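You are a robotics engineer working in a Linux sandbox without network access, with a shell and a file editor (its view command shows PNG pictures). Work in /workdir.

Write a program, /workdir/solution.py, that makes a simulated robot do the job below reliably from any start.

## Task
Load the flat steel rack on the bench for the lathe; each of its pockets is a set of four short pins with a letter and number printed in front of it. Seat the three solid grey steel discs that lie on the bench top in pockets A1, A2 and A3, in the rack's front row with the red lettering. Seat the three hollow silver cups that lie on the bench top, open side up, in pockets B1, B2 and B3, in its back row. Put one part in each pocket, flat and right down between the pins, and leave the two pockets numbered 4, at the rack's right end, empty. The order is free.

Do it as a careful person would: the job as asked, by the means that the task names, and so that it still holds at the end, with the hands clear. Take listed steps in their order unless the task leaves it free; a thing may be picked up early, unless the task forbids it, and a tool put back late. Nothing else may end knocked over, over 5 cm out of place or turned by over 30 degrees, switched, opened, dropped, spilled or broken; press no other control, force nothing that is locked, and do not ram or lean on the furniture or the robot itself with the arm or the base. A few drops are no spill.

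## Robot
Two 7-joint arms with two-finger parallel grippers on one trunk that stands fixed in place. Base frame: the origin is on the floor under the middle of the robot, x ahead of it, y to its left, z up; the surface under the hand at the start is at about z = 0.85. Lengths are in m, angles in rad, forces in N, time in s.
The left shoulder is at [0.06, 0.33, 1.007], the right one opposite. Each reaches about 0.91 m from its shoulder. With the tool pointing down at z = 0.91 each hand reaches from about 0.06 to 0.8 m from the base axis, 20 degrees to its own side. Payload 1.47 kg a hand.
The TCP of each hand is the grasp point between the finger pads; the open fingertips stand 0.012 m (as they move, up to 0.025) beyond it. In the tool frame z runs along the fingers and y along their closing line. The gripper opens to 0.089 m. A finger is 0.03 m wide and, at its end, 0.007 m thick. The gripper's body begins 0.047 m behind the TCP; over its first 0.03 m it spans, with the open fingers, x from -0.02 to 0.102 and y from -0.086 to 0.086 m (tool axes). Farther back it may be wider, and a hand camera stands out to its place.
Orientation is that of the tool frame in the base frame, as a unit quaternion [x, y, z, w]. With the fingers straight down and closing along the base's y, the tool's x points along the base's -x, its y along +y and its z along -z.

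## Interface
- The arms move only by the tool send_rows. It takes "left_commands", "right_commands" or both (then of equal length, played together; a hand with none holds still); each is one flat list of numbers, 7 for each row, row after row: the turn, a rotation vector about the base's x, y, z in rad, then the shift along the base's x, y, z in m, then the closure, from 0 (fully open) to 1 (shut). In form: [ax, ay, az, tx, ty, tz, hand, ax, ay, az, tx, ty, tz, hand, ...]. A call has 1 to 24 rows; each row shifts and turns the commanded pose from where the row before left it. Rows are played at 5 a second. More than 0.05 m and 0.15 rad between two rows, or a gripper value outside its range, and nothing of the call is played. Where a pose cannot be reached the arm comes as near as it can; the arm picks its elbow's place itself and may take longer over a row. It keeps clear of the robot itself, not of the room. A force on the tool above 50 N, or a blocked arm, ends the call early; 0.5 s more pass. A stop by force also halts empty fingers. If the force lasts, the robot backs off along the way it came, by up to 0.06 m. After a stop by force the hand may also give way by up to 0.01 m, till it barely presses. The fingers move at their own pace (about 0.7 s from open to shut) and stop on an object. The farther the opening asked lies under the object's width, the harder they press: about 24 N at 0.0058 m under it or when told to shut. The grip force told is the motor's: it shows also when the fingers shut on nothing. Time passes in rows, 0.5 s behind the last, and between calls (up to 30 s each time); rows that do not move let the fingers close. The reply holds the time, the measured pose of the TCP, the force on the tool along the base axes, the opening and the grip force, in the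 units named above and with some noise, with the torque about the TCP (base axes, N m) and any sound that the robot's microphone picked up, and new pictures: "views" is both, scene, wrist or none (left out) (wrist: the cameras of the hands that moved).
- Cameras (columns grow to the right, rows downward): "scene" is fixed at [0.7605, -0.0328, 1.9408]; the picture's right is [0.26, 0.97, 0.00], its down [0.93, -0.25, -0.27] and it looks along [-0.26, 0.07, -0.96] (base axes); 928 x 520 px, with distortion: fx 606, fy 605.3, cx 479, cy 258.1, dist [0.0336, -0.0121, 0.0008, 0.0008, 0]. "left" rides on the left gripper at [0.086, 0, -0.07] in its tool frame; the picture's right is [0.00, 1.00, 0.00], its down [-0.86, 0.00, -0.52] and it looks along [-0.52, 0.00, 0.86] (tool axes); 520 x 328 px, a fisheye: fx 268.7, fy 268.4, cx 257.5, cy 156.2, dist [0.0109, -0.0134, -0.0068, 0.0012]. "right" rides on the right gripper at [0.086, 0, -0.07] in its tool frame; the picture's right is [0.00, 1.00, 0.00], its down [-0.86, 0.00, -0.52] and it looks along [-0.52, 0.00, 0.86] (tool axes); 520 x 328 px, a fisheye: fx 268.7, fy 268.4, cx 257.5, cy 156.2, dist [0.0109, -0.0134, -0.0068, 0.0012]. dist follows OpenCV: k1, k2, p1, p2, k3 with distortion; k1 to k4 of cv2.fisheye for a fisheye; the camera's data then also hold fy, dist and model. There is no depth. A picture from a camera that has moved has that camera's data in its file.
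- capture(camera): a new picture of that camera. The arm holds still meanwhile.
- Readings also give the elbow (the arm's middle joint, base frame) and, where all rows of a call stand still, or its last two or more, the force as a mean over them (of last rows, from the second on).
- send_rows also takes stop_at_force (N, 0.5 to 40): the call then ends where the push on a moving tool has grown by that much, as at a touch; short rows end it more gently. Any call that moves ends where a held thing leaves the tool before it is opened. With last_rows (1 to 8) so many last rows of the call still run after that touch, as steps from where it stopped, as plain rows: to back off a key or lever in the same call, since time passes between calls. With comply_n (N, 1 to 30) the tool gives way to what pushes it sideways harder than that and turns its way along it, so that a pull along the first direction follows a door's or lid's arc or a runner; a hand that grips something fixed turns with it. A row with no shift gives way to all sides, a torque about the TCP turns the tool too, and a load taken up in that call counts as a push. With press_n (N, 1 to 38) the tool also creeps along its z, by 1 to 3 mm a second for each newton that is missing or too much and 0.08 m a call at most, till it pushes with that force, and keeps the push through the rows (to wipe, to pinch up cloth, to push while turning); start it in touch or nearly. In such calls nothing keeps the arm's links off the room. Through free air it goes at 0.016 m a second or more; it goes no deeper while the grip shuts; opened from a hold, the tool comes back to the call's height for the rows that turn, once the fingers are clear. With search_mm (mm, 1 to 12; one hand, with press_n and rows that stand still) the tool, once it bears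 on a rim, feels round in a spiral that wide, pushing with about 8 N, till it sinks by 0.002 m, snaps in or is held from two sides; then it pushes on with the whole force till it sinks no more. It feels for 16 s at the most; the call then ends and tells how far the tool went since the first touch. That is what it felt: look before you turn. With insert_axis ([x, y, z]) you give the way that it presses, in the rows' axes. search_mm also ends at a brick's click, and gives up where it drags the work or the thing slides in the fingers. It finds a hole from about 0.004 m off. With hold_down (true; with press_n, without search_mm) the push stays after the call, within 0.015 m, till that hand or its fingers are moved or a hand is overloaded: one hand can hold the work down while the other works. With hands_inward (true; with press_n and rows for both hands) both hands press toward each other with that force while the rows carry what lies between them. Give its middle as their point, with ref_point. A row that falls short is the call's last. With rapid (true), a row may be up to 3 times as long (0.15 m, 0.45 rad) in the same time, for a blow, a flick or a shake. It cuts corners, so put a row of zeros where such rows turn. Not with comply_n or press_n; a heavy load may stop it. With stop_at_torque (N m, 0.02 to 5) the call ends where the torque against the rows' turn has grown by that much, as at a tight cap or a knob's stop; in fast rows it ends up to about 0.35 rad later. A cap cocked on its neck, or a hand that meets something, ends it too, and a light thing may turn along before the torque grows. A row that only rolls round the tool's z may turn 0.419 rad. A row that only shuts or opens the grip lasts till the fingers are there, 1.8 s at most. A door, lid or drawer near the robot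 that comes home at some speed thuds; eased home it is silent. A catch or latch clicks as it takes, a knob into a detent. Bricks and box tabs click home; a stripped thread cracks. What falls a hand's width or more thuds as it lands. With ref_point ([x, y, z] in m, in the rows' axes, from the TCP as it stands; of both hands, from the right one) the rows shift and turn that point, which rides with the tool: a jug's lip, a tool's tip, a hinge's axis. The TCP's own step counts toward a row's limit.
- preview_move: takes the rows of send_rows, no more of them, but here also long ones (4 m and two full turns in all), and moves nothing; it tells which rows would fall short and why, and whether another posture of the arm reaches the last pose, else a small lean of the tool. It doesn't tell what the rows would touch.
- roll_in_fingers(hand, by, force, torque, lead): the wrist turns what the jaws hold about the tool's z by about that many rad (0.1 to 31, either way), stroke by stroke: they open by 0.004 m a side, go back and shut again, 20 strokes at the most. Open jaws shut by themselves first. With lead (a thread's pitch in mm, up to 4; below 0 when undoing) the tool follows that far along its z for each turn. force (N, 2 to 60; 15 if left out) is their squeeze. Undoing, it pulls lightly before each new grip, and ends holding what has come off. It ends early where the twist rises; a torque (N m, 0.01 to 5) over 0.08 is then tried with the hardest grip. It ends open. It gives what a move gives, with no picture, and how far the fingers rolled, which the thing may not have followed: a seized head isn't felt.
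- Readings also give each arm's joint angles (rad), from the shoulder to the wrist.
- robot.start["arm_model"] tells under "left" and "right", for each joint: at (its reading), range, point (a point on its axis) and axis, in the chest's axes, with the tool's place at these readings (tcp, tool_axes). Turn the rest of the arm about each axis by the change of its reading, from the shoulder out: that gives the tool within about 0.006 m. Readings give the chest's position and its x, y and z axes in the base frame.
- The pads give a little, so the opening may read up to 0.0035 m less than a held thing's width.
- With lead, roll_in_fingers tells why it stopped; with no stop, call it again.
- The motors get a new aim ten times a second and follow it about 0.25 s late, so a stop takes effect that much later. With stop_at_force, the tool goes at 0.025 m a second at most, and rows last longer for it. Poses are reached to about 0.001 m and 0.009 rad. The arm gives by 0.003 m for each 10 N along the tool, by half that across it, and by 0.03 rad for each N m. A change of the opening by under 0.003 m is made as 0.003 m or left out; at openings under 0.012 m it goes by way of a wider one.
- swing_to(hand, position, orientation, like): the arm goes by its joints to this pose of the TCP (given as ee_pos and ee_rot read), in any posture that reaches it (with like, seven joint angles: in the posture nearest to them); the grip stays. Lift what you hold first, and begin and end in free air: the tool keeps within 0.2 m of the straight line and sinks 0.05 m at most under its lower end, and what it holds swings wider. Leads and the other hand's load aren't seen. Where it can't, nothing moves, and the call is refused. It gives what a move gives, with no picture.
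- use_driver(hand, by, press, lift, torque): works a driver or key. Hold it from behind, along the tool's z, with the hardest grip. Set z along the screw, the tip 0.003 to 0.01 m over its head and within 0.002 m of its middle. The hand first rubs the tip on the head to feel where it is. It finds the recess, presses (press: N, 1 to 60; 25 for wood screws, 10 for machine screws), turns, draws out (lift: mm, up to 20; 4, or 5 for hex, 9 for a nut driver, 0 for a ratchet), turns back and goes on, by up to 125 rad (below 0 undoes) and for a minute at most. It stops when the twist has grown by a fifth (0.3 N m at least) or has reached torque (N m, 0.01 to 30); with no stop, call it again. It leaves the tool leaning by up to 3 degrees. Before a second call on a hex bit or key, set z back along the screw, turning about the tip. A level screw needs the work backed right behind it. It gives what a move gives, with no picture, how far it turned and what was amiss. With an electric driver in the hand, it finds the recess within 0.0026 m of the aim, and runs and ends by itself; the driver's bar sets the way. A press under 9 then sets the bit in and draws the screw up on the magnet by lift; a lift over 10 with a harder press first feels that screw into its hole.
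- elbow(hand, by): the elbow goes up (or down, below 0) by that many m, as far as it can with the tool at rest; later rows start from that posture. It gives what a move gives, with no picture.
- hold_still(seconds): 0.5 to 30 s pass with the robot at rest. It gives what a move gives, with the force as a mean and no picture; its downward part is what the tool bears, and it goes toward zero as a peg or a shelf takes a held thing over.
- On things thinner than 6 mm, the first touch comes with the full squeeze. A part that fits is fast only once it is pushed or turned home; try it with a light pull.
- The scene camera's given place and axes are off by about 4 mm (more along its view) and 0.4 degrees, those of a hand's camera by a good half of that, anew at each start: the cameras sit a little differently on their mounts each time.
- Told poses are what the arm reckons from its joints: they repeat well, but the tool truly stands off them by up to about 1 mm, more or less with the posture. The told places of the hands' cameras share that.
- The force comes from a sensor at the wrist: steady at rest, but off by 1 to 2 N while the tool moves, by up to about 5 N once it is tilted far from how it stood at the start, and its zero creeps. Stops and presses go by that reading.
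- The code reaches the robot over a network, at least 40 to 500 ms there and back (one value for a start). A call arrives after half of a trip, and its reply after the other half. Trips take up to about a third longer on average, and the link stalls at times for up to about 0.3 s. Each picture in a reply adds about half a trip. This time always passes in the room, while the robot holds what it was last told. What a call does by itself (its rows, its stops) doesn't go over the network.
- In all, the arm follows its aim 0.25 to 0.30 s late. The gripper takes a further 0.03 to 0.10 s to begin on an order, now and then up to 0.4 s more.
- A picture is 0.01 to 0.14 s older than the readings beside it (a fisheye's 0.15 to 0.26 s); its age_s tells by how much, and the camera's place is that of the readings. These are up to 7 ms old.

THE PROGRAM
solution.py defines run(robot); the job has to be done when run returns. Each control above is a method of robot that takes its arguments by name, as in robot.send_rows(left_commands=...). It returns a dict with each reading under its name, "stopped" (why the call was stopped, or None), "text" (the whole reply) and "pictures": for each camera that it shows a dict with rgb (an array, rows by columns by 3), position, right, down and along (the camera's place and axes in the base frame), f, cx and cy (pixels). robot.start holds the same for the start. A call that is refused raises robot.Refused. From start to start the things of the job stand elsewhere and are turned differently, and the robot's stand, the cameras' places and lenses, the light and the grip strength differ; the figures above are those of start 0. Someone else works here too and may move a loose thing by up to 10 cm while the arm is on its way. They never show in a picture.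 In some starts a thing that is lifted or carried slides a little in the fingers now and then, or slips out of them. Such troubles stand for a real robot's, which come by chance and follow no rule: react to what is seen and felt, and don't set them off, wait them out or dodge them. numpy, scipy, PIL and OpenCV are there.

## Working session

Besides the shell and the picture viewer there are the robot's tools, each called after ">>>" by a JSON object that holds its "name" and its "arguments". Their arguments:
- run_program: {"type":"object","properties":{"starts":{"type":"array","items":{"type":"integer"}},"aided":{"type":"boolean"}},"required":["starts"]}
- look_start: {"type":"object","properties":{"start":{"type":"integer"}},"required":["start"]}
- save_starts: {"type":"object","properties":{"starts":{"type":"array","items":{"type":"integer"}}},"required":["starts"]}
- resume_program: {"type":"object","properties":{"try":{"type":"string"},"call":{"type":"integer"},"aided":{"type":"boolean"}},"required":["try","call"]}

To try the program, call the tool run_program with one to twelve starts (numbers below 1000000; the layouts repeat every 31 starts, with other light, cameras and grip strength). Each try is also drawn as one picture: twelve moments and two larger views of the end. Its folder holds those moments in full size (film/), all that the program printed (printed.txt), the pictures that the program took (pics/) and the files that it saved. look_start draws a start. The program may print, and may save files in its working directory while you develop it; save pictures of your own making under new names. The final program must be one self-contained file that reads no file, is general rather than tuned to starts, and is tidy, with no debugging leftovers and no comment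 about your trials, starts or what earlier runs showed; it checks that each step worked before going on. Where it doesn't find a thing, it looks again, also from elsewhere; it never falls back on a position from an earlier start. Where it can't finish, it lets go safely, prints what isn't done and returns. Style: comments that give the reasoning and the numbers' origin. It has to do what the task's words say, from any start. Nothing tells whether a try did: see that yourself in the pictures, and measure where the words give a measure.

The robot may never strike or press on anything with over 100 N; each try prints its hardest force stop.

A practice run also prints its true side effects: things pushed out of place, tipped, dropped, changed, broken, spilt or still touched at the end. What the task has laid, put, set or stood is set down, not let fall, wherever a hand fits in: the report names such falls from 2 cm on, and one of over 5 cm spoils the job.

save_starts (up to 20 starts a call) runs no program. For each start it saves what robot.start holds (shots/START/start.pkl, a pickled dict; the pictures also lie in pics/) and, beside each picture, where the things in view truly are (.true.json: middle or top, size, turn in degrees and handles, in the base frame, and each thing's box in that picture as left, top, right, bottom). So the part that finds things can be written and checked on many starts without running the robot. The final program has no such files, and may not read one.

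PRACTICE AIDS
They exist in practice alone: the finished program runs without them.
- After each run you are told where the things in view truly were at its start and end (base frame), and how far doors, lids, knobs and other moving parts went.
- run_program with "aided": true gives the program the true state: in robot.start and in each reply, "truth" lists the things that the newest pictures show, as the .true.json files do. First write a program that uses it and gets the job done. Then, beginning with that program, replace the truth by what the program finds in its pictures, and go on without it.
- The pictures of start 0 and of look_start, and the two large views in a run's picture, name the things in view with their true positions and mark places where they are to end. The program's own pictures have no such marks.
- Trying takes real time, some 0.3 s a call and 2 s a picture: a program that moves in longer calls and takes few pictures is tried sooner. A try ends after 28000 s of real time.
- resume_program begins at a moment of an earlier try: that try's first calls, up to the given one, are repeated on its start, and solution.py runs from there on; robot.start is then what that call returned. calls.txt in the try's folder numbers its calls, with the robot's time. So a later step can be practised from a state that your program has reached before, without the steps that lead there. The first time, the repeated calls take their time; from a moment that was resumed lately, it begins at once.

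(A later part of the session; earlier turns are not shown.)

View /workdir/runs/014_start7/film.png

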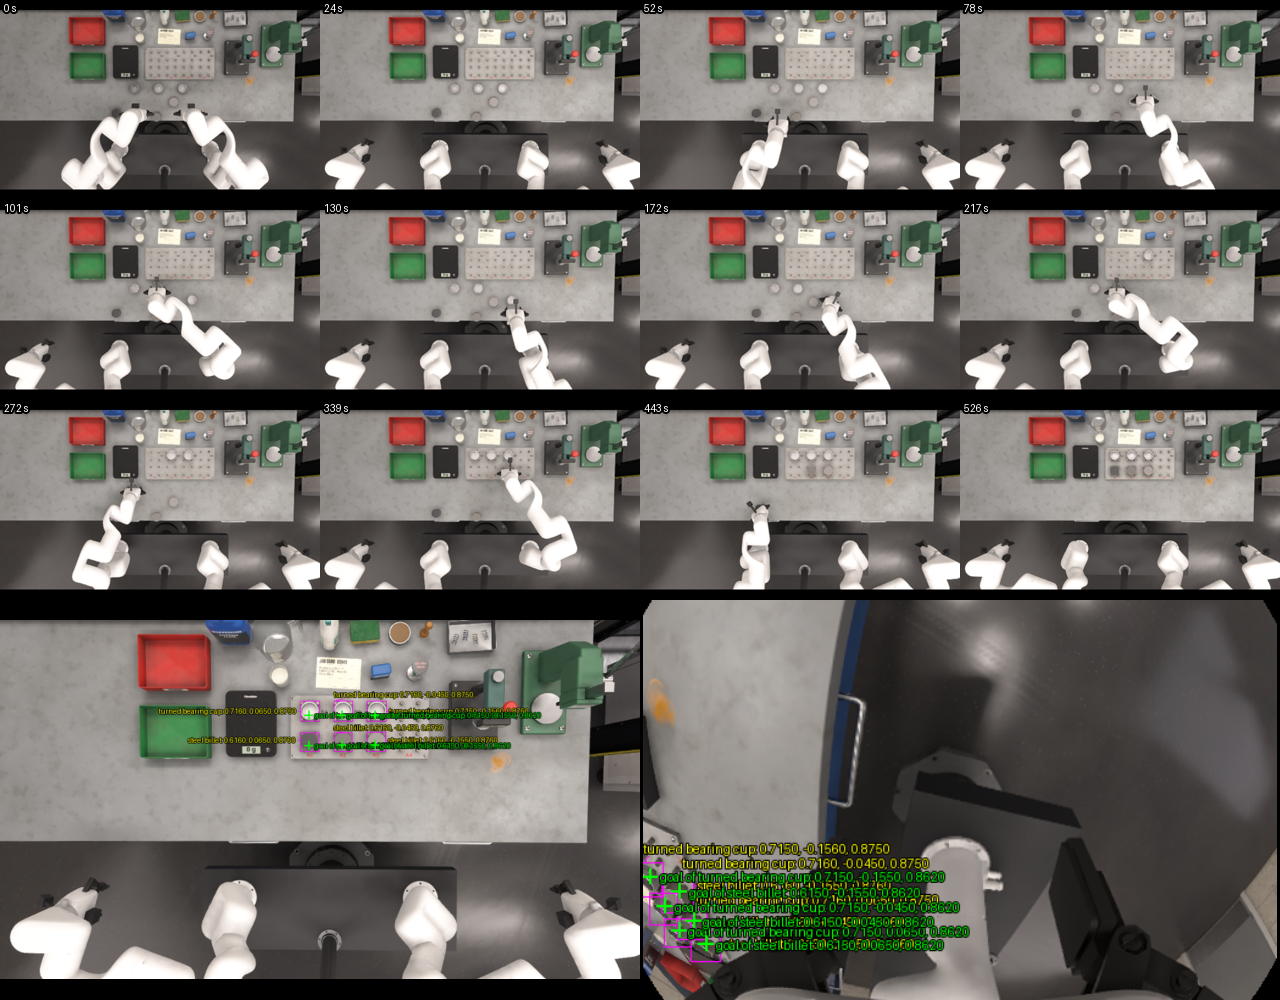

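```bash
cd /workdir; for r in 014_start7 014_start4 014_start10 014_start11 014_start13; do echo == $r; grep -E "next_move|DROP|SETBACK|stray_part|left the tool|REFUSED" runs/$r/log.txt | uniq | cut -c1-260 | awk 'NR==1||$0!=p{print}{p=$0}' | grep -v "^$" | awk '!/next_move/ || (++n%2)'; done
```

```text
== 014_start7
[20 47.6] next_move =========== cup [  20.9 -164.7    1.5] t[ 0. -0.] -> B3 (0.0s)
[35 73.8] SETBACK load the cup is no longer where it was seen
[39 78.9] next_move =========== cup [-140.1 -165.     1.6] t[0. 0.] -> B2 (0.0s)
[54 97.0]    rows right 4  [0.494, 0.0412, 0.9228] q [ 0.3  0.3  0.5  2.  -0.6  0.8  1.2] F [0.4, 0.7, 0.6] 0.036 2.5 !!['stopped in row 4 (right hand): the held thing left the tool; the commanded pose is now the measured one']
[61 103.8] SETBACK load the right hand was stopped in row 4 (right hand): the held thing left the tool; the commanded pose is now the measured one
[76 123.5]    rows right 4  [0.4187, -0.1772, 0.9233] q [ 0.  -0.4  0.5  2.6 -0.2  0.7  1.1] F [0.3, 0.3, 0.2] 0.0283 3.4 !!['stopped in row 4 (right hand): the held thing left the tool; the commanded pose is now the measured one']
[83 130.6] SETBACK load the right hand was stopped in row 4 (right hand): the held thing left the tool; the commanded pose is now the measured one
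[83 130.6] next_move =========== cup [-141.6 -166.2    1.6] t[0. 0.] -> B2 (0.0s)
[98 150.1]    rows right 4  [0.4924, 0.0422, 0.9237] q [ 0.2  0.3  0.6  2.  -0.6  0.8  1.2] F [0.2, 0.5, 0.3] 0.0343 3.0 !!['stopped in row 4 (right hand): the held thing left the tool; the commanded pose is now the measured one']
[105 156.9] SETBACK load the right hand was stopped in row 4 (right hand): the held thing left the tool; the commanded pose is now the measured one
[138 198.4] next_move =========== cup [-144.2 -167.3    1.5] t[0. 0.] -> B2 (0.0s)
[207 300.8] next_move =========== disc [ -37.5 -255.4    2.1] t[0. 0.] -> A3 (0.0s)
[261 376.3]    rows left 13  [0.3986, 0.2287, 0.9245] q [ 0.5 -0.6 -0.3  2.8 -0.   0.6 -0.5] F [0.0, 0.5, 0.0] 0.0 22.9 !!['stopped in row 6 (left hand): the held thing left the tool; the commanded pose is now the measured one']
[268 383.8] SETBACK load the left hand was stopped in row 6 (left hand): the held thing left the tool; the commanded pose is now the measured one
[268 383.8] next_move =========== disc [-154.3 -356.9    1.5] t[-0. -0.] -> A2 (0.0s)
[316 445.9]    rows left 11  [0.5104, 0.0648, 0.9223] q [-0.4  0.1  1.   2.2 -0.5  0.6  0.9] F [0.1, 0.4, 0.1] 0.0 22.6 !!['stopped in row 11 (left hand): the held thing left the tool; the commanded pose is now the measured one']
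[323 452.8] SETBACK load the left hand was stopped in row 11 (left hand): the held thing left the tool; the commanded pose is now the measured one
[323 452.8] next_move =========== disc [-207.  -179.8    2.1] t[0. 0.] -> A1 (0.0s)
== 014_start4
[8 26.4] next_move =========== cup [  19.9 -164.8    1.5] t[-0.  0.] -> B3 (0.0s)
[21 54.2] SETBACK load the cup is no longer where it was seen
[25 58.5] next_move =========== cup [ -58.7 -149.6    1.6] t[0. 0.] -> B3 (0.0s)
[90 137.3] next_move =========== cup [-299.8 -164.5    1.5] t[-0.  0.] -> B1 (0.0s)
[139 200.0]    rows right 4  [0.529, -0.4208, 0.9232] q [ 0.1 -0.1 -0.3  2.4  0.1  0.5 -0.3] F [0.0, 0.1, -0.3] 0.0 21.9 !!['stopped in row 4 (right hand): the held thing left the tool; the commanded pose is now the measured one']
[146 206.8] SETBACK load the right hand was stopped in row 4 (right hand): the held thing left the tool; the commanded pose is now the measured one
[146 206.8] next_move =========== disc [  39.4 -290.1    2.2] t[0. 0.] -> A2 (0.0s)
[214 280.7] next_move =========== disc [ 270.4 -133.7    2. ] t[0. 0.] -> A3 (0.0s)
== 014_start10
[8 25.1] next_move =========== cup [  20.9 -166.3    1.5] t[-0.  0.] -> B3 (0.0s)
[74 134.3] next_move =========== cup [-299.2 -166.6    1.5] t[0. 0.] -> B1 (0.0s)
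[138 227.1] next_move =========== disc [ 191.7 -263.6    1.5] t[ 0. -0.] -> A3 (0.0s)
[181 288.3] SETBACK load the disc is no longer where it was seen
[181 288.3] next_move =========== disc [   8.2 -296.6    2. ] t[0. 0.] -> A2 (0.0s)
== 014_start11
[8 25.7] next_move =========== cup [  20.1 -165.1    1.5] t[-0.  0.] -> B3 (0.0s)
[74 142.4] next_move =========== cup [-300.7 -164.6    1.5] t[-0.  0.] -> B1 (0.0s)
[128 244.6] SETBACK load the disc is no longer where it was seen
[128 244.6] next_move =========== disc [-186.3 -252.3    2.3] t[0. 0.] -> A1 (0.0s)
[169 318.4] next_move =========== disc [ -76.8 -352.7    2.2] t[0. 0.] -> A2 (0.0s)
== 014_start13
[8 25.2] next_move =========== cup [  20.7 -164.2    1.5] t[-0. -0.] -> B3 (0.0s)
[80 140.6] next_move =========== cup [-297.5 -164.3    1.5] t[-0. -0.] -> B1 (0.0s)
[155 256.9] next_move =========== disc [ 265.6 -204.3    2.1] t[0. 0.] -> A3 (0.0s)
```

>>> {"name": "run_program", "arguments": {"starts": [14,15,16,17,18,19,20,22,23,24,25,26], "aided": false}}

```text
start 14: the program ran to its end; ended at 415 s after 254 calls; force stops 0; side effects: none; picture: runs/015_start14/film.png
truly, at the start (base frame, m): turned bearing cup middle [0.5, 0.2, 0.863], turned -90.0 degrees; rack pocket b1 top [0.715, 0.065, 0.862], turned -90.0 degrees; turned bearing cup middle [0.5, 0.04, 0.863], turned -90.0 degrees; rack pocket b2 top [0.715, -0.045, 0.862], turned -90.0 degrees; turned bearing cup middle [0.5, -0.12, 0.863], turned -90.0 degrees; rack pocket b3 top [0.715, -0.155, 0.862], turned -90.0 degrees; steel billet middle [0.411, 0.271, 0.864], turned -151.0 degrees; rack pocket a1 top [0.615, 0.065, 0.862], turned -90.0 degrees; steel billet middle [0.327, -0.154, 0.864], turned 128.0 degrees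; rack pocket a2 top [0.615, -0.045, 0.862], turned -90.0 degrees; steel billet middle [0.427, -0.25, 0.864], turned 55.0 degrees; rack pocket a3 top [0.615, -0.155, 0.862], turned -90.0 degrees; parts scale tare button middle [0.589, 0.205, 0.869], slid to -0.0 (shut 0.0, open 0.002); gauge plunger middle [0.675, -0.47, 1.06], slid to -0.0 (shut 0.0, open 0.08); parts scale middle [0.675, 0.26, 0.859], turned -90.0 degrees
truly, at the end (base frame, m): turned bearing cup middle [0.715, 0.064, 0.875], turned -90.0 degrees; rack pocket b1 top [0.715, 0.065, 0.862], turned -90.0 degrees; turned bearing cup middle [0.716, -0.045, 0.875], turned -89.0 degrees; rack pocket b2 top [0.715, -0.045, 0.862], turned -90.0 degrees; turned bearing cup middle [0.715, -0.156, 0.875], turned -89.0 degrees; rack pocket b3 top [0.715, -0.155, 0.862], turned -90.0 degrees; steel billet middle [0.616, 0.065, 0.876], turned -150.0 degrees; rack pocket a1 top [0.615, 0.065, 0.862], turned -90.0 degrees; steel billet middle [0.615, -0.045, 0.876], turned 134.0 degrees; rack pocket a2 top [0.615, -0.045, 0.862], turned -90.0 degrees; steel billet middle [0.616, -0.155, 0.876], turned 55.0 degrees; rack pocket a3 top [0.615, -0.155, 0.862], turned -90.0 degrees
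truly, parts that move: parts scale tare button slides from 0 (shut) to 2 (open) mm: -0 at the start, -0 to -0 on the way, -0 at the end; gauge plunger slides from 0 (shut) to 80 (open) mm: -0 at the start, -0 to -0 on the way, -0 at the end; left bench drawer slides from 0 (shut) to 380 (open) mm: 0 at the start, 0 to 0 on the way, 0 at the end; right bench drawer slides from 0 (shut) to 380 (open) mm: 0 at the start, 0 to 0 on the way, 0 at the end; press ram slides from 0 (shut) to 72 (open) mm: -0 at the start, -0 to -0 on the way, -0 at the end
All six parts are seated.

start 15: the program ran to its end; ended at 384 s after 234 calls; force stops 0; side effects: none; picture: runs/015_start15/film.png
truly, at the start (base frame, m): turned bearing cup middle [0.5, 0.1, 0.863], turned -90.0 degrees; rack pocket b1 top [0.715, -0.035, 0.862], turned -90.0 degrees; turned bearing cup middle [0.5, -0.06, 0.863], turned -90.0 degrees; rack pocket b2 top [0.715, -0.145, 0.862], turned -90.0 degrees; turned bearing cup middle [0.5, -0.22, 0.863], turned -90.0 degrees; rack pocket b3 top [0.715, -0.255, 0.862], turned -90.0 degrees; steel billet middle [0.337, -0.106, 0.864], turned 76.0 degrees; rack pocket a1 top [0.615, -0.035, 0.862], turned -90.0 degrees; steel billet middle [0.344, 0.027, 0.864], turned 88.0 degrees; rack pocket a2 top [0.615, -0.145, 0.862], turned -90.0 degrees; steel billet middle [0.343, -0.353, 0.864], turned 158.0 degrees; rack pocket a3 top [0.615, -0.255, 0.862], turned -90.0 degrees; parts scale tare button middle [0.589, 0.105, 0.869], slid to -0.0 (shut 0.0, open 0.002); parts scale middle [0.675, 0.16, 0.859], turned -90.0 degrees; gauge plunger middle [0.675, -0.57, 1.06], slid to -0.0 (shut 0.0, open 0.08); left bench drawer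 middle [0.482, 0.176, 0.713], slid to 0.0 (shut 0.0, open 0.38)
truly, at the end (base frame, m): turned bearing cup middle [0.716, -0.035, 0.875], turned -90.0 degrees; rack pocket b1 top [0.715, -0.035, 0.862], turned -90.0 degrees; turned bearing cup middle [0.715, -0.145, 0.875], turned -90.0 degrees; rack pocket b2 top [0.715, -0.145, 0.862], turned -90.0 degrees; turned bearing cup middle [0.716, -0.256, 0.875], turned -89.0 degrees; rack pocket b3 top [0.715, -0.255, 0.862], turned -90.0 degrees; steel billet middle [0.616, -0.035, 0.876], turned 89.0 degrees; rack pocket a1 top [0.615, -0.035, 0.862], turned -90.0 degrees; steel billet middle [0.616, -0.145, 0.876], turned -9.0 degrees; rack pocket a2 top [0.615, -0.145, 0.862], turned -90.0 degrees; steel billet middle [0.616, -0.255, 0.876], turned 100.0 degrees; rack pocket a3 top [0.615, -0.255, 0.862], turned -90.0 degrees
truly, parts that move: parts scale tare button slides from 0 (shut) to 2 (open) mm: -0 at the start, -0 to -0 on the way, -0 at the end; gauge plunger slides from 0 (shut) to 80 (open) mm: -0 at the start, -0 to -0 on the way, -0 at the end; left bench drawer slides from 0 (shut) to 380 (open) mm: 0 at the start, 0 to 0 on the way, 0 at the end; right bench drawer slides from 0 (shut) to 380 (open) mm: 0 at the start, 0 to 0 on the way, 0 at the end; spray bottle trigger turns from 0 (shut) to 20 (open) degrees: -0 at the start, -0 to -0 on the way, -0 at the end
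All six parts are seated.

start 16: the program ran to its end; ended at 394 s after 258 calls; force stops 0; side effects: none; picture: runs/015_start16/film.png
truly, at the start (base frame, m): turned bearing cup middle [0.5, 0.15, 0.863], turned -90.0 degrees; rack pocket b1 top [0.715, 0.015, 0.862], turned -90.0 degrees; turned bearing cup middle [0.5, -0.01, 0.863], turned -90.0 degrees; rack pocket b2 top [0.715, -0.095, 0.862], turned -90.0 degrees; turned bearing cup middle [0.5, -0.17, 0.863], turned -90.0 degrees; rack pocket b3 top [0.715, -0.205, 0.862], turned -90.0 degrees; steel billet middle [0.394, 0.176, 0.864], turned 39.0 degrees; rack pocket a1 top [0.615, 0.015, 0.862], turned -90.0 degrees; steel billet middle [0.324, 0.041, 0.864], turned 166.0 degrees; rack pocket a2 top [0.615, -0.095, 0.862], turned -90.0 degrees; steel billet middle [0.386, -0.414, 0.864], turned -58.0 degrees; rack pocket a3 top [0.615, -0.205, 0.862], turned -90.0 degrees; parts scale tare button middle [0.589, 0.155, 0.869], slid to -0.0 (shut 0.0, open 0.002); gauge plunger middle [0.675, -0.52, 1.06], slid to -0.0 (shut 0.0, open 0.08); parts scale middle [0.675, 0.21, 0.859], turned -90.0 degrees
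truly, at the end (base frame, m): turned bearing cup middle [0.716, 0.015, 0.875], turned -90.0 degrees; rack pocket b1 top [0.715, 0.015, 0.862], turned -90.0 degrees; turned bearing cup middle [0.715, -0.095, 0.875], turned -89.0 degrees; rack pocket b2 top [0.715, -0.095, 0.862], turned -90.0 degrees; turned bearing cup middle [0.716, -0.205, 0.875], turned -91.0 degrees; rack pocket b3 top [0.715, -0.205, 0.862], turned -90.0 degrees; steel billet middle [0.616, 0.015, 0.876], turned 39.0 degrees; rack pocket a1 top [0.615, 0.015, 0.862], turned -90.0 degrees; steel billet middle [0.616, -0.095, 0.876], turned 166.0 degrees; rack pocket a2 top [0.615, -0.095, 0.862], turned -90.0 degrees; steel billet middle [0.615, -0.205, 0.876], turned -85.0 degrees; rack pocket a3 top [0.615, -0.205, 0.862], turned -90.0 degrees
truly, parts that move: parts scale tare button slides from 0 (shut) to 2 (open) mm: -0 at the start, -0 to -0 on the way, -0 at the end; gauge plunger slides from 0 (shut) to 80 (open) mm: -0 at the start, -0 to -0 on the way, -0 at the end; left bench drawer slides from 0 (shut) to 380 (open) mm: 0 at the start, 0 to 0 on the way, 0 at the end; right bench drawer slides from 0 (shut) to 380 (open) mm: 0 at the start, 0 to 0 on the way, 0 at the end; spray bottle trigger turns from 0 (shut) to 20 (open) degrees: -0 at the start, -0 to -0 on the way, -0 at the end
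Trying again: the disc is no longer where it was seen
All six parts are seated.

start 17: the program ran to its end; ended at 465 s after 259 calls; force stops 0; side effects: none; picture: runs/015_start17/film.png
truly, at the start (base frame, m): turned bearing cup middle [0.5, 0.25, 0.863], turned -90.0 degrees; rack pocket b1 top [0.715, 0.115, 0.862], turned -90.0 degrees; turned bearing cup middle [0.5, 0.09, 0.863], turned -90.0 degrees; rack pocket b2 top [0.715, 0.005, 0.862], turned -90.0 degrees; turned bearing cup middle [0.5, -0.07, 0.863], turned -90.0 degrees; rack pocket b3 top [0.715, -0.105, 0.862], turned -90.0 degrees; steel billet middle [0.308, 0.304, 0.864], turned -6.0 degrees; rack pocket a1 top [0.615, 0.115, 0.862], turned -90.0 degrees; steel billet middle [0.396, 0.176, 0.864], turned 138.0 degrees; rack pocket a2 top [0.615, 0.005, 0.862], turned -90.0 degrees; steel billet middle [0.353, -0.307, 0.864], turned -17.0 degrees; rack pocket a3 top [0.615, -0.105, 0.862], turned -90.0 degrees; parts scale tare button middle [0.589, 0.255, 0.869], slid to -0.0 (shut 0.0, open 0.002); gauge plunger middle [0.675, -0.42, 1.06], slid to -0.0 (shut 0.0, open 0.08)
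truly, at the end (base frame, m): turned bearing cup middle [0.716, 0.115, 0.875], turned -90.0 degrees; rack pocket b1 top [0.715, 0.115, 0.862], turned -90.0 degrees; turned bearing cup middle [0.716, 0.005, 0.875], turned -90.0 degrees; rack pocket b2 top [0.715, 0.005, 0.862], turned -90.0 degrees; turned bearing cup middle [0.716, -0.105, 0.875], turned -91.0 degrees; rack pocket b3 top [0.715, -0.105, 0.862], turned -90.0 degrees; steel billet middle [0.616, 0.116, 0.876], turned -81.0 degrees; rack pocket a1 top [0.615, 0.115, 0.862], turned -90.0 degrees; steel billet middle [0.616, 0.005, 0.876], turned 138.0 degrees; rack pocket a2 top [0.615, 0.005, 0.862], turned -90.0 degrees; steel billet middle [0.615, -0.102, 0.876], turned 8.0 degrees; rack pocket a3 top [0.615, -0.105, 0.862], turned -90.0 degrees
truly, parts that move: parts scale tare button slides from 0 (shut) to 2 (open) mm: -0 at the start, -0 to -0 on the way, -0 at the end; gauge plunger slides from 0 (shut) to 80 (open) mm: -0 at the start, -0 to -0 on the way, -0 at the end; left bench drawer slides from 0 (shut) to 380 (open) mm: 0 at the start, 0 to 0 on the way, 0 at the end; press ram slides from 0 (shut) to 72 (open) mm: -0 at the start, -0 to -0 on the way, -0 at the end; right bench drawer slides from 0 (shut) to 380 (open) mm: 0 at the start, 0 to 0 on the way, 0 at the end
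Trying again: the right hand was stopped in row 9 (right hand): the held thing left the tool; the commanded pose is now the measured one
Trying again: the disc has left the fingers
All six parts are seated.

start 18: the program ran to its end; ended at 442 s after 246 calls; force stops 0; side effects: none; picture: runs/015_start18/film.png
truly, at the start (base frame, m): turned bearing cup middle [0.45, 0.1, 0.863], turned -90.0 degrees; rack pocket b1 top [0.665, -0.035, 0.862], turned -90.0 degrees; turned bearing cup middle [0.45, -0.06, 0.863], turned -90.0 degrees; rack pocket b2 top [0.665, -0.145, 0.862], turned -90.0 degrees; turned bearing cup middle [0.45, -0.22, 0.863], turned -90.0 degrees; rack pocket b3 top [0.665, -0.255, 0.862], turned -90.0 degrees; steel billet middle [0.267, 0.03, 0.864], turned 65.0 degrees; rack pocket a1 top [0.565, -0.035, 0.862], turned -90.0 degrees; steel billet middle [0.296, -0.081, 0.864], turned -2.0 degrees; rack pocket a2 top [0.565, -0.145, 0.862], turned -90.0 degrees; steel billet middle [0.32, -0.457, 0.864], turned 91.0 degrees; rack pocket a3 top [0.565, -0.255, 0.862], turned -90.0 degrees; parts scale tare button middle [0.539, 0.105, 0.869], slid to -0.0 (shut 0.0, open 0.002); parts scale middle [0.625, 0.16, 0.859], turned -90.0 degrees; gauge plunger middle [0.625, -0.57, 1.06], slid to -0.0 (shut 0.0, open 0.08)
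truly, at the end (base frame, m): turned bearing cup middle [0.666, -0.035, 0.875], turned -90.0 degrees; rack pocket b1 top [0.665, -0.035, 0.862], turned -90.0 degrees; turned bearing cup middle [0.666, -0.145, 0.875], turned -89.0 degrees; rack pocket b2 top [0.665, -0.145, 0.862], turned -90.0 degrees; turned bearing cup middle [0.666, -0.255, 0.875], turned -90.0 degrees; rack pocket b3 top [0.665, -0.255, 0.862], turned -90.0 degrees; steel billet middle [0.566, -0.035, 0.876], turned 65.0 degrees; rack pocket a1 top [0.565, -0.035, 0.862], turned -90.0 degrees; steel billet middle [0.566, -0.145, 0.876], turned -1.0 degrees; rack pocket a2 top [0.565, -0.145, 0.862], turned -90.0 degrees; steel billet middle [0.566, -0.255, 0.876], turned 57.0 degrees; rack pocket a3 top [0.565, -0.255, 0.862], turned -90.0 degrees
truly, parts that move: parts scale tare button slides from 0 (shut) to 2 (open) mm: -0 at the start, -0 to -0 on the way, -0 at the end; gauge plunger slides from 0 (shut) to 80 (open) mm: -0 at the start, -0 to -0 on the way, -0 at the end; left bench drawer slides from 0 (shut) to 380 (open) mm: 0 at the start, 0 to 0 on the way, 0 at the end; right bench drawer slides from 0 (shut) to 380 (open) mm: 0 at the start, 0 to 0 on the way, 0 at the end; press ram slides from 0 (shut) to 72 (open) mm: -0 at the start, -0 to -0 on the way, -0 at the end
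All six parts are seated.

start 19: the program ran to its end; ended at 418 s after 269 calls; force stops 0; side effects: none; picture: runs/015_start19/film.png
truly, at the start (base frame, m): turned bearing cup middle [0.5, 0.15, 0.863], turned -90.0 degrees; rack pocket b1 top [0.715, 0.015, 0.862], turned -90.0 degrees; turned bearing cup middle [0.5, -0.01, 0.863], turned -90.0 degrees; rack pocket b2 top [0.715, -0.095, 0.862], turned -90.0 degrees; turned bearing cup middle [0.5, -0.17, 0.863], turned -90.0 degrees; rack pocket b3 top [0.715, -0.205, 0.862], turned -90.0 degrees; steel billet middle [0.319, -0.011, 0.864], turned -93.0 degrees; rack pocket a1 top [0.615, 0.015, 0.862], turned -90.0 degrees; steel billet middle [0.399, -0.108, 0.864], turned 106.0 degrees; rack pocket a2 top [0.615, -0.095, 0.862], turned -90.0 degrees; steel billet middle [0.345, -0.2, 0.864], turned -170.0 degrees; rack pocket a3 top [0.615, -0.205, 0.862], turned -90.0 degrees; parts scale tare button middle [0.589, 0.155, 0.869], slid to -0.0 (shut 0.0, open 0.002); gauge plunger middle [0.675, -0.52, 1.06], slid to -0.0 (shut 0.0, open 0.08); parts scale middle [0.675, 0.21, 0.859], turned -90.0 degrees; left bench drawer middle [0.482, 0.226, 0.713], slid to 0.0 (shut 0.0, open 0.38)
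truly, at the end (base frame, m): turned bearing cup middle [0.716, 0.015, 0.875], turned -90.0 degrees; rack pocket b1 top [0.715, 0.015, 0.862], turned -90.0 degrees; turned bearing cup middle [0.716, -0.095, 0.875], turned -56.0 degrees; rack pocket b2 top [0.715, -0.095, 0.862], turned -90.0 degrees; turned bearing cup middle [0.715, -0.204, 0.875], turned -62.0 degrees; rack pocket b3 top [0.715, -0.205, 0.862], turned -90.0 degrees; steel billet middle [0.616, 0.015, 0.876], turned -91.0 degrees; rack pocket a1 top [0.615, 0.015, 0.862], turned -90.0 degrees; steel billet middle [0.616, -0.095, 0.876], turned 106.0 degrees; rack pocket a2 top [0.615, -0.095, 0.862], turned -90.0 degrees; steel billet middle [0.616, -0.205, 0.876], turned -153.0 degrees; rack pocket a3 top [0.615, -0.205, 0.862], turned -90.0 degrees
truly, parts that move: parts scale tare button slides from 0 (shut) to 2 (open) mm: -0 at the start, -0 to -0 on the way, -0 at the end; gauge plunger slides from 0 (shut) to 80 (open) mm: -0 at the start, -0 to -0 on the way, -0 at the end; left bench drawer slides from 0 (shut) to 380 (open) mm: 0 at the start, 0 to 0 on the way, 0 at the end; right bench drawer slides from 0 (shut) to 380 (open) mm: 0 at the start, 0 to 0 on the way, 0 at the end; spray bottle trigger turns from 0 (shut) to 20 (open) degrees: -0 at the start, -0 to -0 on the way, -0 at the end
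Trying again: the cup is no longer where it was seen
Trying again: the right hand was stopped in row 4 (right hand): the held thing left the tool; the commanded pose is now the measured one
All six parts are seated.

start 20: the program ran to its end; ended at 392 s after 235 calls; force stops 0; side effects: none; picture: runs/015_start20/film.png
truly, at the start (base frame, m): turned bearing cup middle [0.55, 0.15, 0.863], turned -90.0 degrees; rack pocket b1 top [0.765, 0.015, 0.862], turned -90.0 degrees; turned bearing cup middle [0.55, -0.01, 0.863], turned -90.0 degrees; rack pocket b2 top [0.765, -0.095, 0.862], turned -90.0 degrees; turned bearing cup middle [0.55, -0.17, 0.863], turned -90.0 degrees; rack pocket b3 top [0.765, -0.205, 0.862], turned -90.0 degrees; steel billet middle [0.456, 0.184, 0.864], turned -52.0 degrees; rack pocket a1 top [0.665, 0.015, 0.862], turned -90.0 degrees; steel billet middle [0.387, -0.231, 0.864], turned -98.0 degrees; rack pocket a2 top [0.665, -0.095, 0.862], turned -90.0 degrees; steel billet middle [0.385, -0.096, 0.864], turned 63.0 degrees; rack pocket a3 top [0.665, -0.205, 0.862], turned -90.0 degrees; parts scale tare button middle [0.639, 0.155, 0.869], slid to -0.0 (shut 0.0, open 0.002); parts scale middle [0.725, 0.21, 0.859], turned -90.0 degrees
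truly, at the end (base frame, m): turned bearing cup middle [0.765, 0.015, 0.875], turned -91.0 degrees; rack pocket b1 top [0.765, 0.015, 0.862], turned -90.0 degrees; turned bearing cup middle [0.766, -0.095, 0.875], turned -89.0 degrees; rack pocket b2 top [0.765, -0.095, 0.862], turned -90.0 degrees; turned bearing cup middle [0.766, -0.205, 0.875], turned -90.0 degrees; rack pocket b3 top [0.765, -0.205, 0.862], turned -90.0 degrees; steel billet middle [0.666, 0.015, 0.876], turned -52.0 degrees; rack pocket a1 top [0.665, 0.015, 0.862], turned -90.0 degrees; steel billet middle [0.665, -0.095, 0.876], turned 64.0 degrees; rack pocket a2 top [0.665, -0.095, 0.862], turned -90.0 degrees; steel billet middle [0.665, -0.206, 0.876], turned -98.0 degrees; rack pocket a3 top [0.665, -0.205, 0.862], turned -90.0 degrees
truly, parts that move: parts scale tare button slides from 0 (shut) to 2 (open) mm: -0 at the start, -0 to -0 on the way, -0 at the end; left bench drawer slides from 0 (shut) to 380 (open) mm: 0 at the start, 0 to 0 on the way, 0 at the end; gauge plunger slides from 0 (shut) to 80 (open) mm: -0 at the start, -0 to -0 on the way, -0 at the end; right bench drawer slides from 0 (shut) to 380 (open) mm: 0 at the start, 0 to 0 on the way, 0 at the end; spray bottle trigger turns from 0 (shut) to 20 (open) degrees: -0 at the start, -0 to -0 on the way, -0 at the end
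All six parts are seated.

start 22: the program ran to its end; ended at 664 s after 414 calls; force stops 0; side effects: none; picture: runs/015_start22/film.png
truly, at the start (base frame, m): turned bearing cup middle [0.5, 0.25, 0.863], turned -90.0 degrees; rack pocket b1 top [0.715, 0.115, 0.862], turned -90.0 degrees; turned bearing cup middle [0.5, 0.09, 0.863], turned -90.0 degrees; rack pocket b2 top [0.715, 0.005, 0.862], turned -90.0 degrees; turned bearing cup middle [0.5, -0.07, 0.863], turned -90.0 degrees; rack pocket b3 top [0.715, -0.105, 0.862], turned -90.0 degrees; steel billet middle [0.346, 0.324, 0.864], turned -170.0 degrees; rack pocket a1 top [0.615, 0.115, 0.862], turned -90.0 degrees; steel billet middle [0.321, -0.2, 0.864], turned -7.0 degrees; rack pocket a2 top [0.615, 0.005, 0.862], turned -90.0 degrees; steel billet middle [0.482, -0.283, 0.864], turned 109.0 degrees; rack pocket a3 top [0.615, -0.105, 0.862], turned -90.0 degrees; parts scale tare button middle [0.589, 0.255, 0.869], slid to -0.0 (shut 0.0, open 0.002); gauge plunger middle [0.675, -0.42, 1.06], slid to -0.0 (shut 0.0, open 0.08); parts scale middle [0.675, 0.31, 0.859], turned -90.0 degrees
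truly, at the end (base frame, m): turned bearing cup middle [0.716, 0.115, 0.875], turned -89.0 degrees; rack pocket b1 top [0.715, 0.115, 0.862], turned -90.0 degrees; turned bearing cup middle [0.715, 0.005, 0.875], turned -90.0 degrees; rack pocket b2 top [0.715, 0.005, 0.862], turned -90.0 degrees; turned bearing cup middle [0.716, -0.105, 0.875], turned -90.0 degrees; rack pocket b3 top [0.715, -0.105, 0.862], turned -90.0 degrees; steel billet middle [0.615, 0.115, 0.876], turned 126.0 degrees; rack pocket a1 top [0.615, 0.115, 0.862], turned -90.0 degrees; steel billet middle [0.616, 0.005, 0.876], turned -13.0 degrees; rack pocket a2 top [0.615, 0.005, 0.862], turned -90.0 degrees; steel billet middle [0.616, -0.104, 0.876], turned 117.0 degrees; rack pocket a3 top [0.615, -0.105, 0.862], turned -90.0 degrees
truly, parts that move: parts scale tare button slides from 0 (shut) to 2 (open) mm: -0 at the start, -0 to -0 on the way, -0 at the end; gauge plunger slides from 0 (shut) to 80 (open) mm: -0 at the start, -0 to -0 on the way, -0 at the end; left bench drawer slides from 0 (shut) to 380 (open) mm: 0 at the start, 0 to 0 on the way, 0 at the end; press ram slides from 0 (shut) to 72 (open) mm: -0 at the start, -0 to -0 on the way, -0 at the end; right bench drawer slides from 0 (shut) to 380 (open) mm: 0 at the start, 0 to 0 on the way, 0 at the end
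Trying again: the right hand was stopped in row 1 (right hand): the held thing left the tool; the commanded pose is now the measured one
Trying again: the right hand was stopped in row 4 (right hand): the held thing left the tool; the commanded pose is now the measured one
Trying again: the right hand was stopped in row 4 (right hand): the held thing left the tool; the commanded pose is now the measured one
Trying again: the right hand was stopped in row 5 (right hand): the held thing left the tool; the commanded pose is now the measured one
Trying again: the left hand was stopped in row 4 (left hand): the held thing left the tool; the commanded pose is now the measured one
Trying again: the left hand was stopped in row 5 (left hand): the held thing left the tool; the commanded pose is now the measured one
Trying again: the left hand was stopped in row 4 (left hand): the held thing left the tool; the commanded pose is now the measured one
All six parts are seated.

start 23: the program ran to its end; ended at 356 s after 238 calls; force stops 0; side effects: none; picture: runs/015_start23/film.png
truly, at the start (base frame, m): turned bearing cup middle [0.5, 0.15, 0.863], turned -90.0 degrees; rack pocket b1 top [0.715, 0.015, 0.862], turned -90.0 degrees; turned bearing cup middle [0.5, -0.01, 0.863], turned -90.0 degrees; rack pocket b2 top [0.715, -0.095, 0.862], turned -90.0 degrees; turned bearing cup middle [0.5, -0.17, 0.863], turned -90.0 degrees; rack pocket b3 top [0.715, -0.205, 0.862], turned -90.0 degrees; steel billet middle [0.396, 0.049, 0.864], turned -154.0 degrees; rack pocket a1 top [0.615, 0.015, 0.862], turned -90.0 degrees; steel billet middle [0.38, -0.049, 0.864], turned -67.0 degrees; rack pocket a2 top [0.615, -0.095, 0.862], turned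 -90.0 degrees; steel billet middle [0.326, -0.367, 0.864], turned -121.0 degrees; rack pocket a3 top [0.615, -0.205, 0.862], turned -90.0 degrees; parts scale tare button middle [0.589, 0.155, 0.869], slid to -0.0 (shut 0.0, open 0.002); parts scale middle [0.675, 0.21, 0.859], turned -90.0 degrees
truly, at the end (base frame, m): turned bearing cup middle [0.716, 0.015, 0.875], turned -90.0 degrees; rack pocket b1 top [0.715, 0.015, 0.862], turned -90.0 degrees; turned bearing cup middle [0.716, -0.095, 0.875], turned -90.0 degrees; rack pocket b2 top [0.715, -0.095, 0.862], turned -90.0 degrees; turned bearing cup middle [0.716, -0.205, 0.875], turned -70.0 degrees; rack pocket b3 top [0.715, -0.205, 0.862], turned -90.0 degrees; steel billet middle [0.615, 0.015, 0.876], turned -155.0 degrees; rack pocket a1 top [0.615, 0.015, 0.862], turned -90.0 degrees; steel billet middle [0.616, -0.096, 0.876], turned -66.0 degrees; rack pocket a2 top [0.615, -0.095, 0.862], turned -90.0 degrees; steel billet middle [0.615, -0.205, 0.876], turned 177.0 degrees; rack pocket a3 top [0.615, -0.205, 0.862], turned -90.0 degrees
truly, parts that move: parts scale tare button slides from 0 (shut) to 2 (open) mm: -0 at the start, -0 to -0 on the way, -0 at the end; left bench drawer slides from 0 (shut) to 380 (open) mm: 0 at the start, 0 to 0 on the way, 0 at the end; gauge plunger slides from 0 (shut) to 80 (open) mm: -0 at the start, -0 to -0 on the way, -0 at the end; right bench drawer slides from 0 (shut) to 380 (open) mm: 0 at the start, 0 to 0 on the way, 0 at the end
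Trying again: the cup is no longer where it was seen
All six parts are seated.

start 24: the program ran to its end; ended at 471 s after 262 calls; force stops 0; side effects: none; picture: runs/015_start24/film.png
truly, at the start (base frame, m): turned bearing cup middle [0.55, 0.05, 0.863], turned -90.0 degrees; rack pocket b1 top [0.765, -0.085, 0.862], turned -90.0 degrees; turned bearing cup middle [0.55, -0.11, 0.863], turned -90.0 degrees; rack pocket b2 top [0.765, -0.195, 0.862], turned -90.0 degrees; turned bearing cup middle [0.55, -0.27, 0.863], turned -90.0 degrees; rack pocket b3 top [0.765, -0.305, 0.862], turned -90.0 degrees; steel billet middle [0.38, -0.108, 0.864], turned 134.0 degrees; rack pocket a1 top [0.665, -0.085, 0.862], turned -90.0 degrees; steel billet middle [0.414, -0.266, 0.864], turned -179.0 degrees; rack pocket a2 top [0.665, -0.195, 0.862], turned -90.0 degrees; steel billet middle [0.443, -0.557, 0.864], turned -169.0 degrees; rack pocket a3 top [0.665, -0.305, 0.862], turned -90.0 degrees; parts scale tare button middle [0.639, 0.055, 0.869], slid to -0.0 (shut 0.0, open 0.002); parts scale middle [0.725, 0.11, 0.859], turned -90.0 degrees; gauge plunger middle [0.725, -0.62, 1.06], slid to -0.0 (shut 0.0, open 0.08); left bench drawer middle [0.532, 0.126, 0.713], slid to 0.0 (shut 0.0, open 0.38)
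truly, at the end (base frame, m): turned bearing cup middle [0.765, -0.085, 0.875], turned -90.0 degrees; rack pocket b1 top [0.765, -0.085, 0.862], turned -90.0 degrees; turned bearing cup middle [0.765, -0.195, 0.875], turned -90.0 degrees; rack pocket b2 top [0.765, -0.195, 0.862], turned -90.0 degrees; turned bearing cup middle [0.767, -0.305, 0.875], turned -89.0 degrees; rack pocket b3 top [0.765, -0.305, 0.862], turned -90.0 degrees; steel billet middle [0.666, -0.085, 0.876], turned 135.0 degrees; rack pocket a1 top [0.665, -0.085, 0.862], turned -90.0 degrees; steel billet middle [0.666, -0.195, 0.876], turned -178.0 degrees; rack pocket a2 top [0.665, -0.195, 0.862], turned -90.0 degrees; steel billet middle [0.666, -0.305, 0.876], turned -169.0 degrees; rack pocket a3 top [0.665, -0.305, 0.862], turned -90.0 degrees
truly, parts that move: parts scale tare button slides from 0 (shut) to 2 (open) mm: -0 at the start, -0 to -0 on the way, -0 at the end; gauge plunger slides from 0 (shut) to 80 (open) mm: -0 at the start, -0 to -0 on the way, -0 at the end; left bench drawer slides from 0 (shut) to 380 (open) mm: 0 at the start, 0 to 0 on the way, 0 at the end; right bench drawer slides from 0 (shut) to 380 (open) mm: 0 at the start, 0 to 0 on the way, 0 at the end; spray bottle trigger turns from 0 (shut) to 20 (open) degrees: -0 at the start, -0 to -0 on the way, -0 at the end
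All six parts are seated.

start 25: the program ran to its end; ended at 436 s after 256 calls; force stops 0; side effects: none; picture: runs/015_start25/film.png
truly, at the start (base frame, m): turned bearing cup middle [0.45, 0.1, 0.863], turned -90.0 degrees; rack pocket b1 top [0.665, -0.035, 0.862], turned -90.0 degrees; turned bearing cup middle [0.45, -0.06, 0.863], turned -90.0 degrees; rack pocket b2 top [0.665, -0.145, 0.862], turned -90.0 degrees; turned bearing cup middle [0.45, -0.22, 0.863], turned -90.0 degrees; rack pocket b3 top [0.665, -0.255, 0.862], turned -90.0 degrees; steel billet middle [0.358, 0.042, 0.864], turned 72.0 degrees; rack pocket a1 top [0.565, -0.035, 0.862], turned -90.0 degrees; steel billet middle [0.3, -0.177, 0.864], turned 20.0 degrees; rack pocket a2 top [0.565, -0.145, 0.862], turned -90.0 degrees; steel billet middle [0.448, -0.333, 0.864], turned 69.0 degrees; rack pocket a3 top [0.565, -0.255, 0.862], turned -90.0 degrees; parts scale tare button middle [0.539, 0.105, 0.869], slid to -0.0 (shut 0.0, open 0.002); parts scale middle [0.625, 0.16, 0.859], turned -90.0 degrees; left bench drawer middle [0.432, 0.176, 0.713], slid to 0.0 (shut 0.0, open 0.38); gauge plunger middle [0.625, -0.57, 1.06], slid to -0.0 (shut 0.0, open 0.08)
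truly, at the end (base frame, m): turned bearing cup middle [0.666, -0.035, 0.875], turned -41.0 degrees; rack pocket b1 top [0.665, -0.035, 0.862], turned -90.0 degrees; turned bearing cup middle [0.666, -0.145, 0.875], turned -90.0 degrees; rack pocket b2 top [0.665, -0.145, 0.862], turned -90.0 degrees; turned bearing cup middle [0.666, -0.255, 0.875], turned -90.0 degrees; rack pocket b3 top [0.665, -0.255, 0.862], turned -90.0 degrees; steel billet middle [0.565, -0.035, 0.876], turned 72.0 degrees; rack pocket a1 top [0.565, -0.035, 0.862], turned -90.0 degrees; steel billet middle [0.566, -0.145, 0.876], turned 49.0 degrees; rack pocket a2 top [0.565, -0.145, 0.862], turned -90.0 degrees; steel billet middle [0.566, -0.256, 0.876], turned 68.0 degrees; rack pocket a3 top [0.565, -0.255, 0.862], turned -90.0 degrees
truly, parts that move: parts scale tare button slides from 0 (shut) to 2 (open) mm: -0 at the start, -0 to -0 on the way, -0 at the end; left bench drawer slides from 0 (shut) to 380 (open) mm: 0 at the start, 0 to 0 on the way, 0 at the end; gauge plunger slides from 0 (shut) to 80 (open) mm: -0 at the start, -0 to -0 on the way, -0 at the end; right bench drawer slides from 0 (shut) to 380 (open) mm: 0 at the start, 0 to 0 on the way, 0 at the end; press ram slides from 0 (shut) to 72 (open) mm: -0 at the start, -0 to -0 on the way, -0 at the end; spray bottle trigger turns from 0 (shut) to 20 (open) degrees: -0 at the start, -0 to -0 on the way, -0 at the end
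Trying again: the cup is no longer where it was seen
All six parts are seated.

start 26: the program ran to its end; ended at 485 s after 277 calls; force stops 0; side effects: none; picture: runs/015_start26/film.png
truly, at the start (base frame, m): turned bearing cup middle [0.5, 0.3, 0.863], turned -90.0 degrees; rack pocket b1 top [0.715, 0.165, 0.862], turned -90.0 degrees; turned bearing cup middle [0.5, 0.14, 0.863], turned -90.0 degrees; rack pocket b2 top [0.715, 0.055, 0.862], turned -90.0 degrees; turned bearing cup middle [0.5, -0.02, 0.863], turned -90.0 degrees; rack pocket b3 top [0.715, -0.055, 0.862], turned -90.0 degrees; steel billet middle [0.336, 0.08, 0.864], turned 28.0 degrees; rack pocket a1 top [0.615, 0.165, 0.862], turned -90.0 degrees; steel billet middle [0.329, -0.019, 0.864], turned 119.0 degrees; rack pocket a2 top [0.615, 0.055, 0.862], turned -90.0 degrees; steel billet middle [0.458, -0.29, 0.864], turned 150.0 degrees; rack pocket a3 top [0.615, -0.055, 0.862], turned -90.0 degrees; parts scale tare button middle [0.589, 0.305, 0.869], slid to -0.0 (shut 0.0, open 0.002); parts scale middle [0.675, 0.36, 0.859], turned -90.0 degrees; gauge plunger middle [0.675, -0.37, 1.06], slid to -0.0 (shut 0.0, open 0.08); left bench drawer middle [0.482, 0.376, 0.713], slid to 0.0 (shut 0.0, open 0.38)
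truly, at the end (base frame, m): turned bearing cup middle [0.716, 0.165, 0.875], turned -50.0 degrees; rack pocket b1 top [0.715, 0.165, 0.862], turned -90.0 degrees; turned bearing cup middle [0.715, 0.055, 0.875], turned -90.0 degrees; rack pocket b2 top [0.715, 0.055, 0.862], turned -90.0 degrees; turned bearing cup middle [0.716, -0.055, 0.875], turned -93.0 degrees; rack pocket b3 top [0.715, -0.055, 0.862], turned -90.0 degrees; steel billet middle [0.615, 0.165, 0.876], turned 28.0 degrees; rack pocket a1 top [0.615, 0.165, 0.862], turned -90.0 degrees; steel billet middle [0.616, 0.054, 0.876], turned 116.0 degrees; rack pocket a2 top [0.615, 0.055, 0.862], turned -90.0 degrees; steel billet middle [0.616, -0.055, 0.876], turned 150.0 degrees; rack pocket a3 top [0.615, -0.055, 0.862], turned -90.0 degrees
truly, parts that move: parts scale tare button slides from 0 (shut) to 2 (open) mm: -0 at the start, -0 to -0 on the way, -0 at the end; gauge plunger slides from 0 (shut) to 80 (open) mm: -0 at the start, -0 to -0 on the way, -0 at the end; left bench drawer slides from 0 (shut) to 380 (open) mm: 0 at the start, 0 to 0 on the way, 0 at the end; press ram slides from 0 (shut) to 72 (open) mm: -0 at the start, -0 to -0 on the way, -0 at the end; right bench drawer slides from 0 (shut) to 380 (open) mm: 0 at the start, 0 to 0 on the way, 0 at the end
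Trying again: the cup is no longer where it was seen
Trying again: the left hand was stopped in row 9 (left hand): the held thing left the tool; the commanded pose is now the measured one
All six parts are seated.
```

```bash
cd /workdir; grep -n -B22 -A22 "disc has left" runs/015_start17/log.txt | cut -c1-220
```

```text
276-[218 387.9]    rows right 1  [0.4368, -0.2041, 0.9203] q [-0.3 -0.5  0.7  2.7  0.3  0.5  0.1] F [-0.6, 0.3, 0.4] 0.0765 0.1 
277-[220 389.1] look #52 right [ 152.3 -226.6   58.5] (0.0s)
278-[220 389.1] locate 0.88 disc [ 153.5 -221.1    2.2] t[-0.2  0.3] (0.0s)
279-[221 391.7]    rows right 9 {'stop_at_force': 6.0} [0.4378, -0.2051, 0.8798] q [-0.3 -0.4  0.8  2.7  0.3  0.4  0.2] F [-0.3, -0.2, 0.4] 0.0765 0.2 
280-[223 392.8] look #53 right [ 153.4 -225.6   18.1] (0.0s)
281-[223 392.8] locate 0.83 disc [ 153.5 -220.9    1.6] t[0.  0.1] (0.0s)
282-[224 394.7]    rows right 1  [0.4382, -0.2049, 0.8802] q [-0.3 -0.4  0.8  2.7  0.3  0.4  0.2] F [-0.9, 0.0, 3.0] 0.0596 25.0 
283-[225 396.1]    rows right 4  [0.4376, -0.2059, 0.9227] q [-0.3 -0.5  0.7  2.7  0.3  0.6  0.1] F [0.0, -0.2, -6.2] 0.0596 24.8 
284-[226 397.8]    rows right 5  [0.5096, -0.1072, 0.9237] q [-0.6 -0.1  1.1  2.3 -0.2  0.6  0.7] F [0.2, 0.8, -6.1] 0.0596 24.9 
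285-[227 399.2]    rows right 4  [0.6099, -0.1046, 0.9277] q [-0.5  0.4  1.   1.9 -0.7  0.8  0.9] F [-0.2, 0.2, 0.4] 0.0596 0.0 
286-[229 400.3] look #54 right [ 53.7 -55.2  61.9] (0.0s)
287-[231 403.1]    rows right 1  [0.6088, -0.106, 0.9238] q [-0.5  0.4  1.   1.9 -0.8  0.8  0.9] F [-0.6, -0.1, 0.5] 0.0768 0.1 
288-[232 404.5]    rows right 4  [0.6085, -0.1061, 0.9652] q [-0.5  0.4  1.1  1.9 -0.7  0.8  0.9] F [-0.4, 0.2, 0.3] 0.0768 0.0 
289-[233 405.5]    rows right 1  [0.6092, -0.1062, 0.9924] q [-0.5  0.3  1.1  1.8 -0.6  0.9  0.8] F [-0.5, 0.4, 0.4] 0.0768 0.2 
290-[234 406.8]    rows right 2  [0.5582, -0.1049, 0.9919] q [-0.8  0.1  1.3  2.  -0.4  0.8  0.7] F [-0.7, 0.4, 0.4] 0.0768 0.1 
291-[236 407.9] look #55 right [  53.3 -105.2  129.9] (0.0s)
292-[236 407.9] flat_parts none (0.2s)
293-[237 409.3]    rows right 2  [0.5333, -0.0566, 0.9923] q [-0.6  0.1  1.3  2.  -0.4  0.8  0.9] F [-0.1, -0.4, 1.0] 0.0768 0.0 
294-[239 410.4] look #56 right [   4.1 -130.9  129.9] (0.0s)
295-[240 412.0]    rows right 3  [0.534, -0.1559, 0.9922] q [-0.7 -0.2  1.   2.2  0.1  0.7  0.3] F [-0.3, 0.3, 0.0] 0.0768 0.0 
296-[242 413.1] look #57 right [ 104.  -129.6  130.3] (0.0s)
297-[242 413.1] stray_part disc [ 51.8 -50.3  14.2] t[ 0.5 -0.9] (24.0s)
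298:[242 413.1] SETBACK load the disc has left the fingers
299-[243 438.5]    rows right 3  [0.6182, -0.1613, 0.9918] q [-0.7  0.3  1.1  1.9 -0.5  0.8  0.6] F [-0.7, 0.6, 0.7] 0.0768 0.0 
300-[245 439.6] look #58 right [109.9 -45.2 130.1] (0.0s)
301-[246 442.1]    rows right 3  [0.6185, -0.0519, 0.9915] q [-0.3  0.4  0.9  1.7 -0.7  1.   0.9] F [-0.5, 0.2, 0.6] 0.0768 0.1 
302-[248 443.2] look #59 right [ -0.5 -45.7 129.6] (0.0s)
303-[249 445.6]    rows right 8  [0.355, -0.184, 1.1026] q [-0.2 -0.9  0.5  2.4  0.3  1.3  0.1] F [-0.6, 0.0, 0.3] 0.0768 0.0 
304-[250 449.4]    rows right 15  [0.1462, -0.6491, 1.103] q [-1.  -0.5 -0.2  2.1 -0.1  1.5  0.1] F [-0.5, -0.5, 1.0] 0.0768 0.1 
305-[251 453.0]    rows left 15  [0.3573, 0.1862, 1.1017] q [-0.3 -1.   0.6  2.4  0.4  1.3  0. ] F [0.3, 0.1, -0.3] 0.0765 0.1 
306-[252 455.4]    rows left 8  [0.6222, 0.0599, 0.9929] q [-1.7 -0.5  2.   1.7  0.4  0.9  0.2] F [-0.2, 0.4, 0.2] 0.0765 0.1 
307-[254 456.5] look #60 left [-111.3  -44.6  130.9] (0.0s)
308-[255 457.9]    rows left 3  [0.6216, 0.1686, 0.991] q [-1.7 -0.3  1.9  1.9  0.3  0.8  0.1] F [0.1, -0.1, -0.2] 0.0765 0.0 
309-[257 459.1] look #61 left [-219.5  -45.3  130. ] (0.0s)
310-[257 459.1] locate 0.82 cup [54.2 51.1 12.6] t[1.1 0.4] (0.0s)
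311-[257 459.1] locate 0.79 cup [-56.8  50.1  12.4] t[0.5 1.6] (0.0s)
312-[257 459.1] locate 0.84 cup [-166.    49.8   11.5] t[1.  1.3] (0.0s)
313-[257 459.1] locate 0.65 disc [-55.2 -48.8  11.1] t[-1.9  0.9] (0.0s)
314-[257 459.1] locate 0.74 disc [-166.7  -50.7   10. ] t[ 1.1 -0.3] (0.0s)
315-[257 459.1] locate 0.70 disc [ 51.5 -50.3  10.4] t[ 0.3 -0.7] (0.0s)
316-[257 459.1] inspect ended (0.4s)
317-[258 461.7]    rows left 7  [0.3771, 0.2381, 1.1016] q [-0.5 -1.   0.5  2.4  0.5  1.3 -0.1] F [-0.4, 0.4, -0.3] 0.0765 0.1 
318-[259 465.2]    rows left 14  [0.149, 0.6476, 1.1022] q [-1.2 -0.5 -0.   2.1 -0.   1.5  0. ] F [-0.1, 0.5, 0.0] 0.0765 0.1 
```

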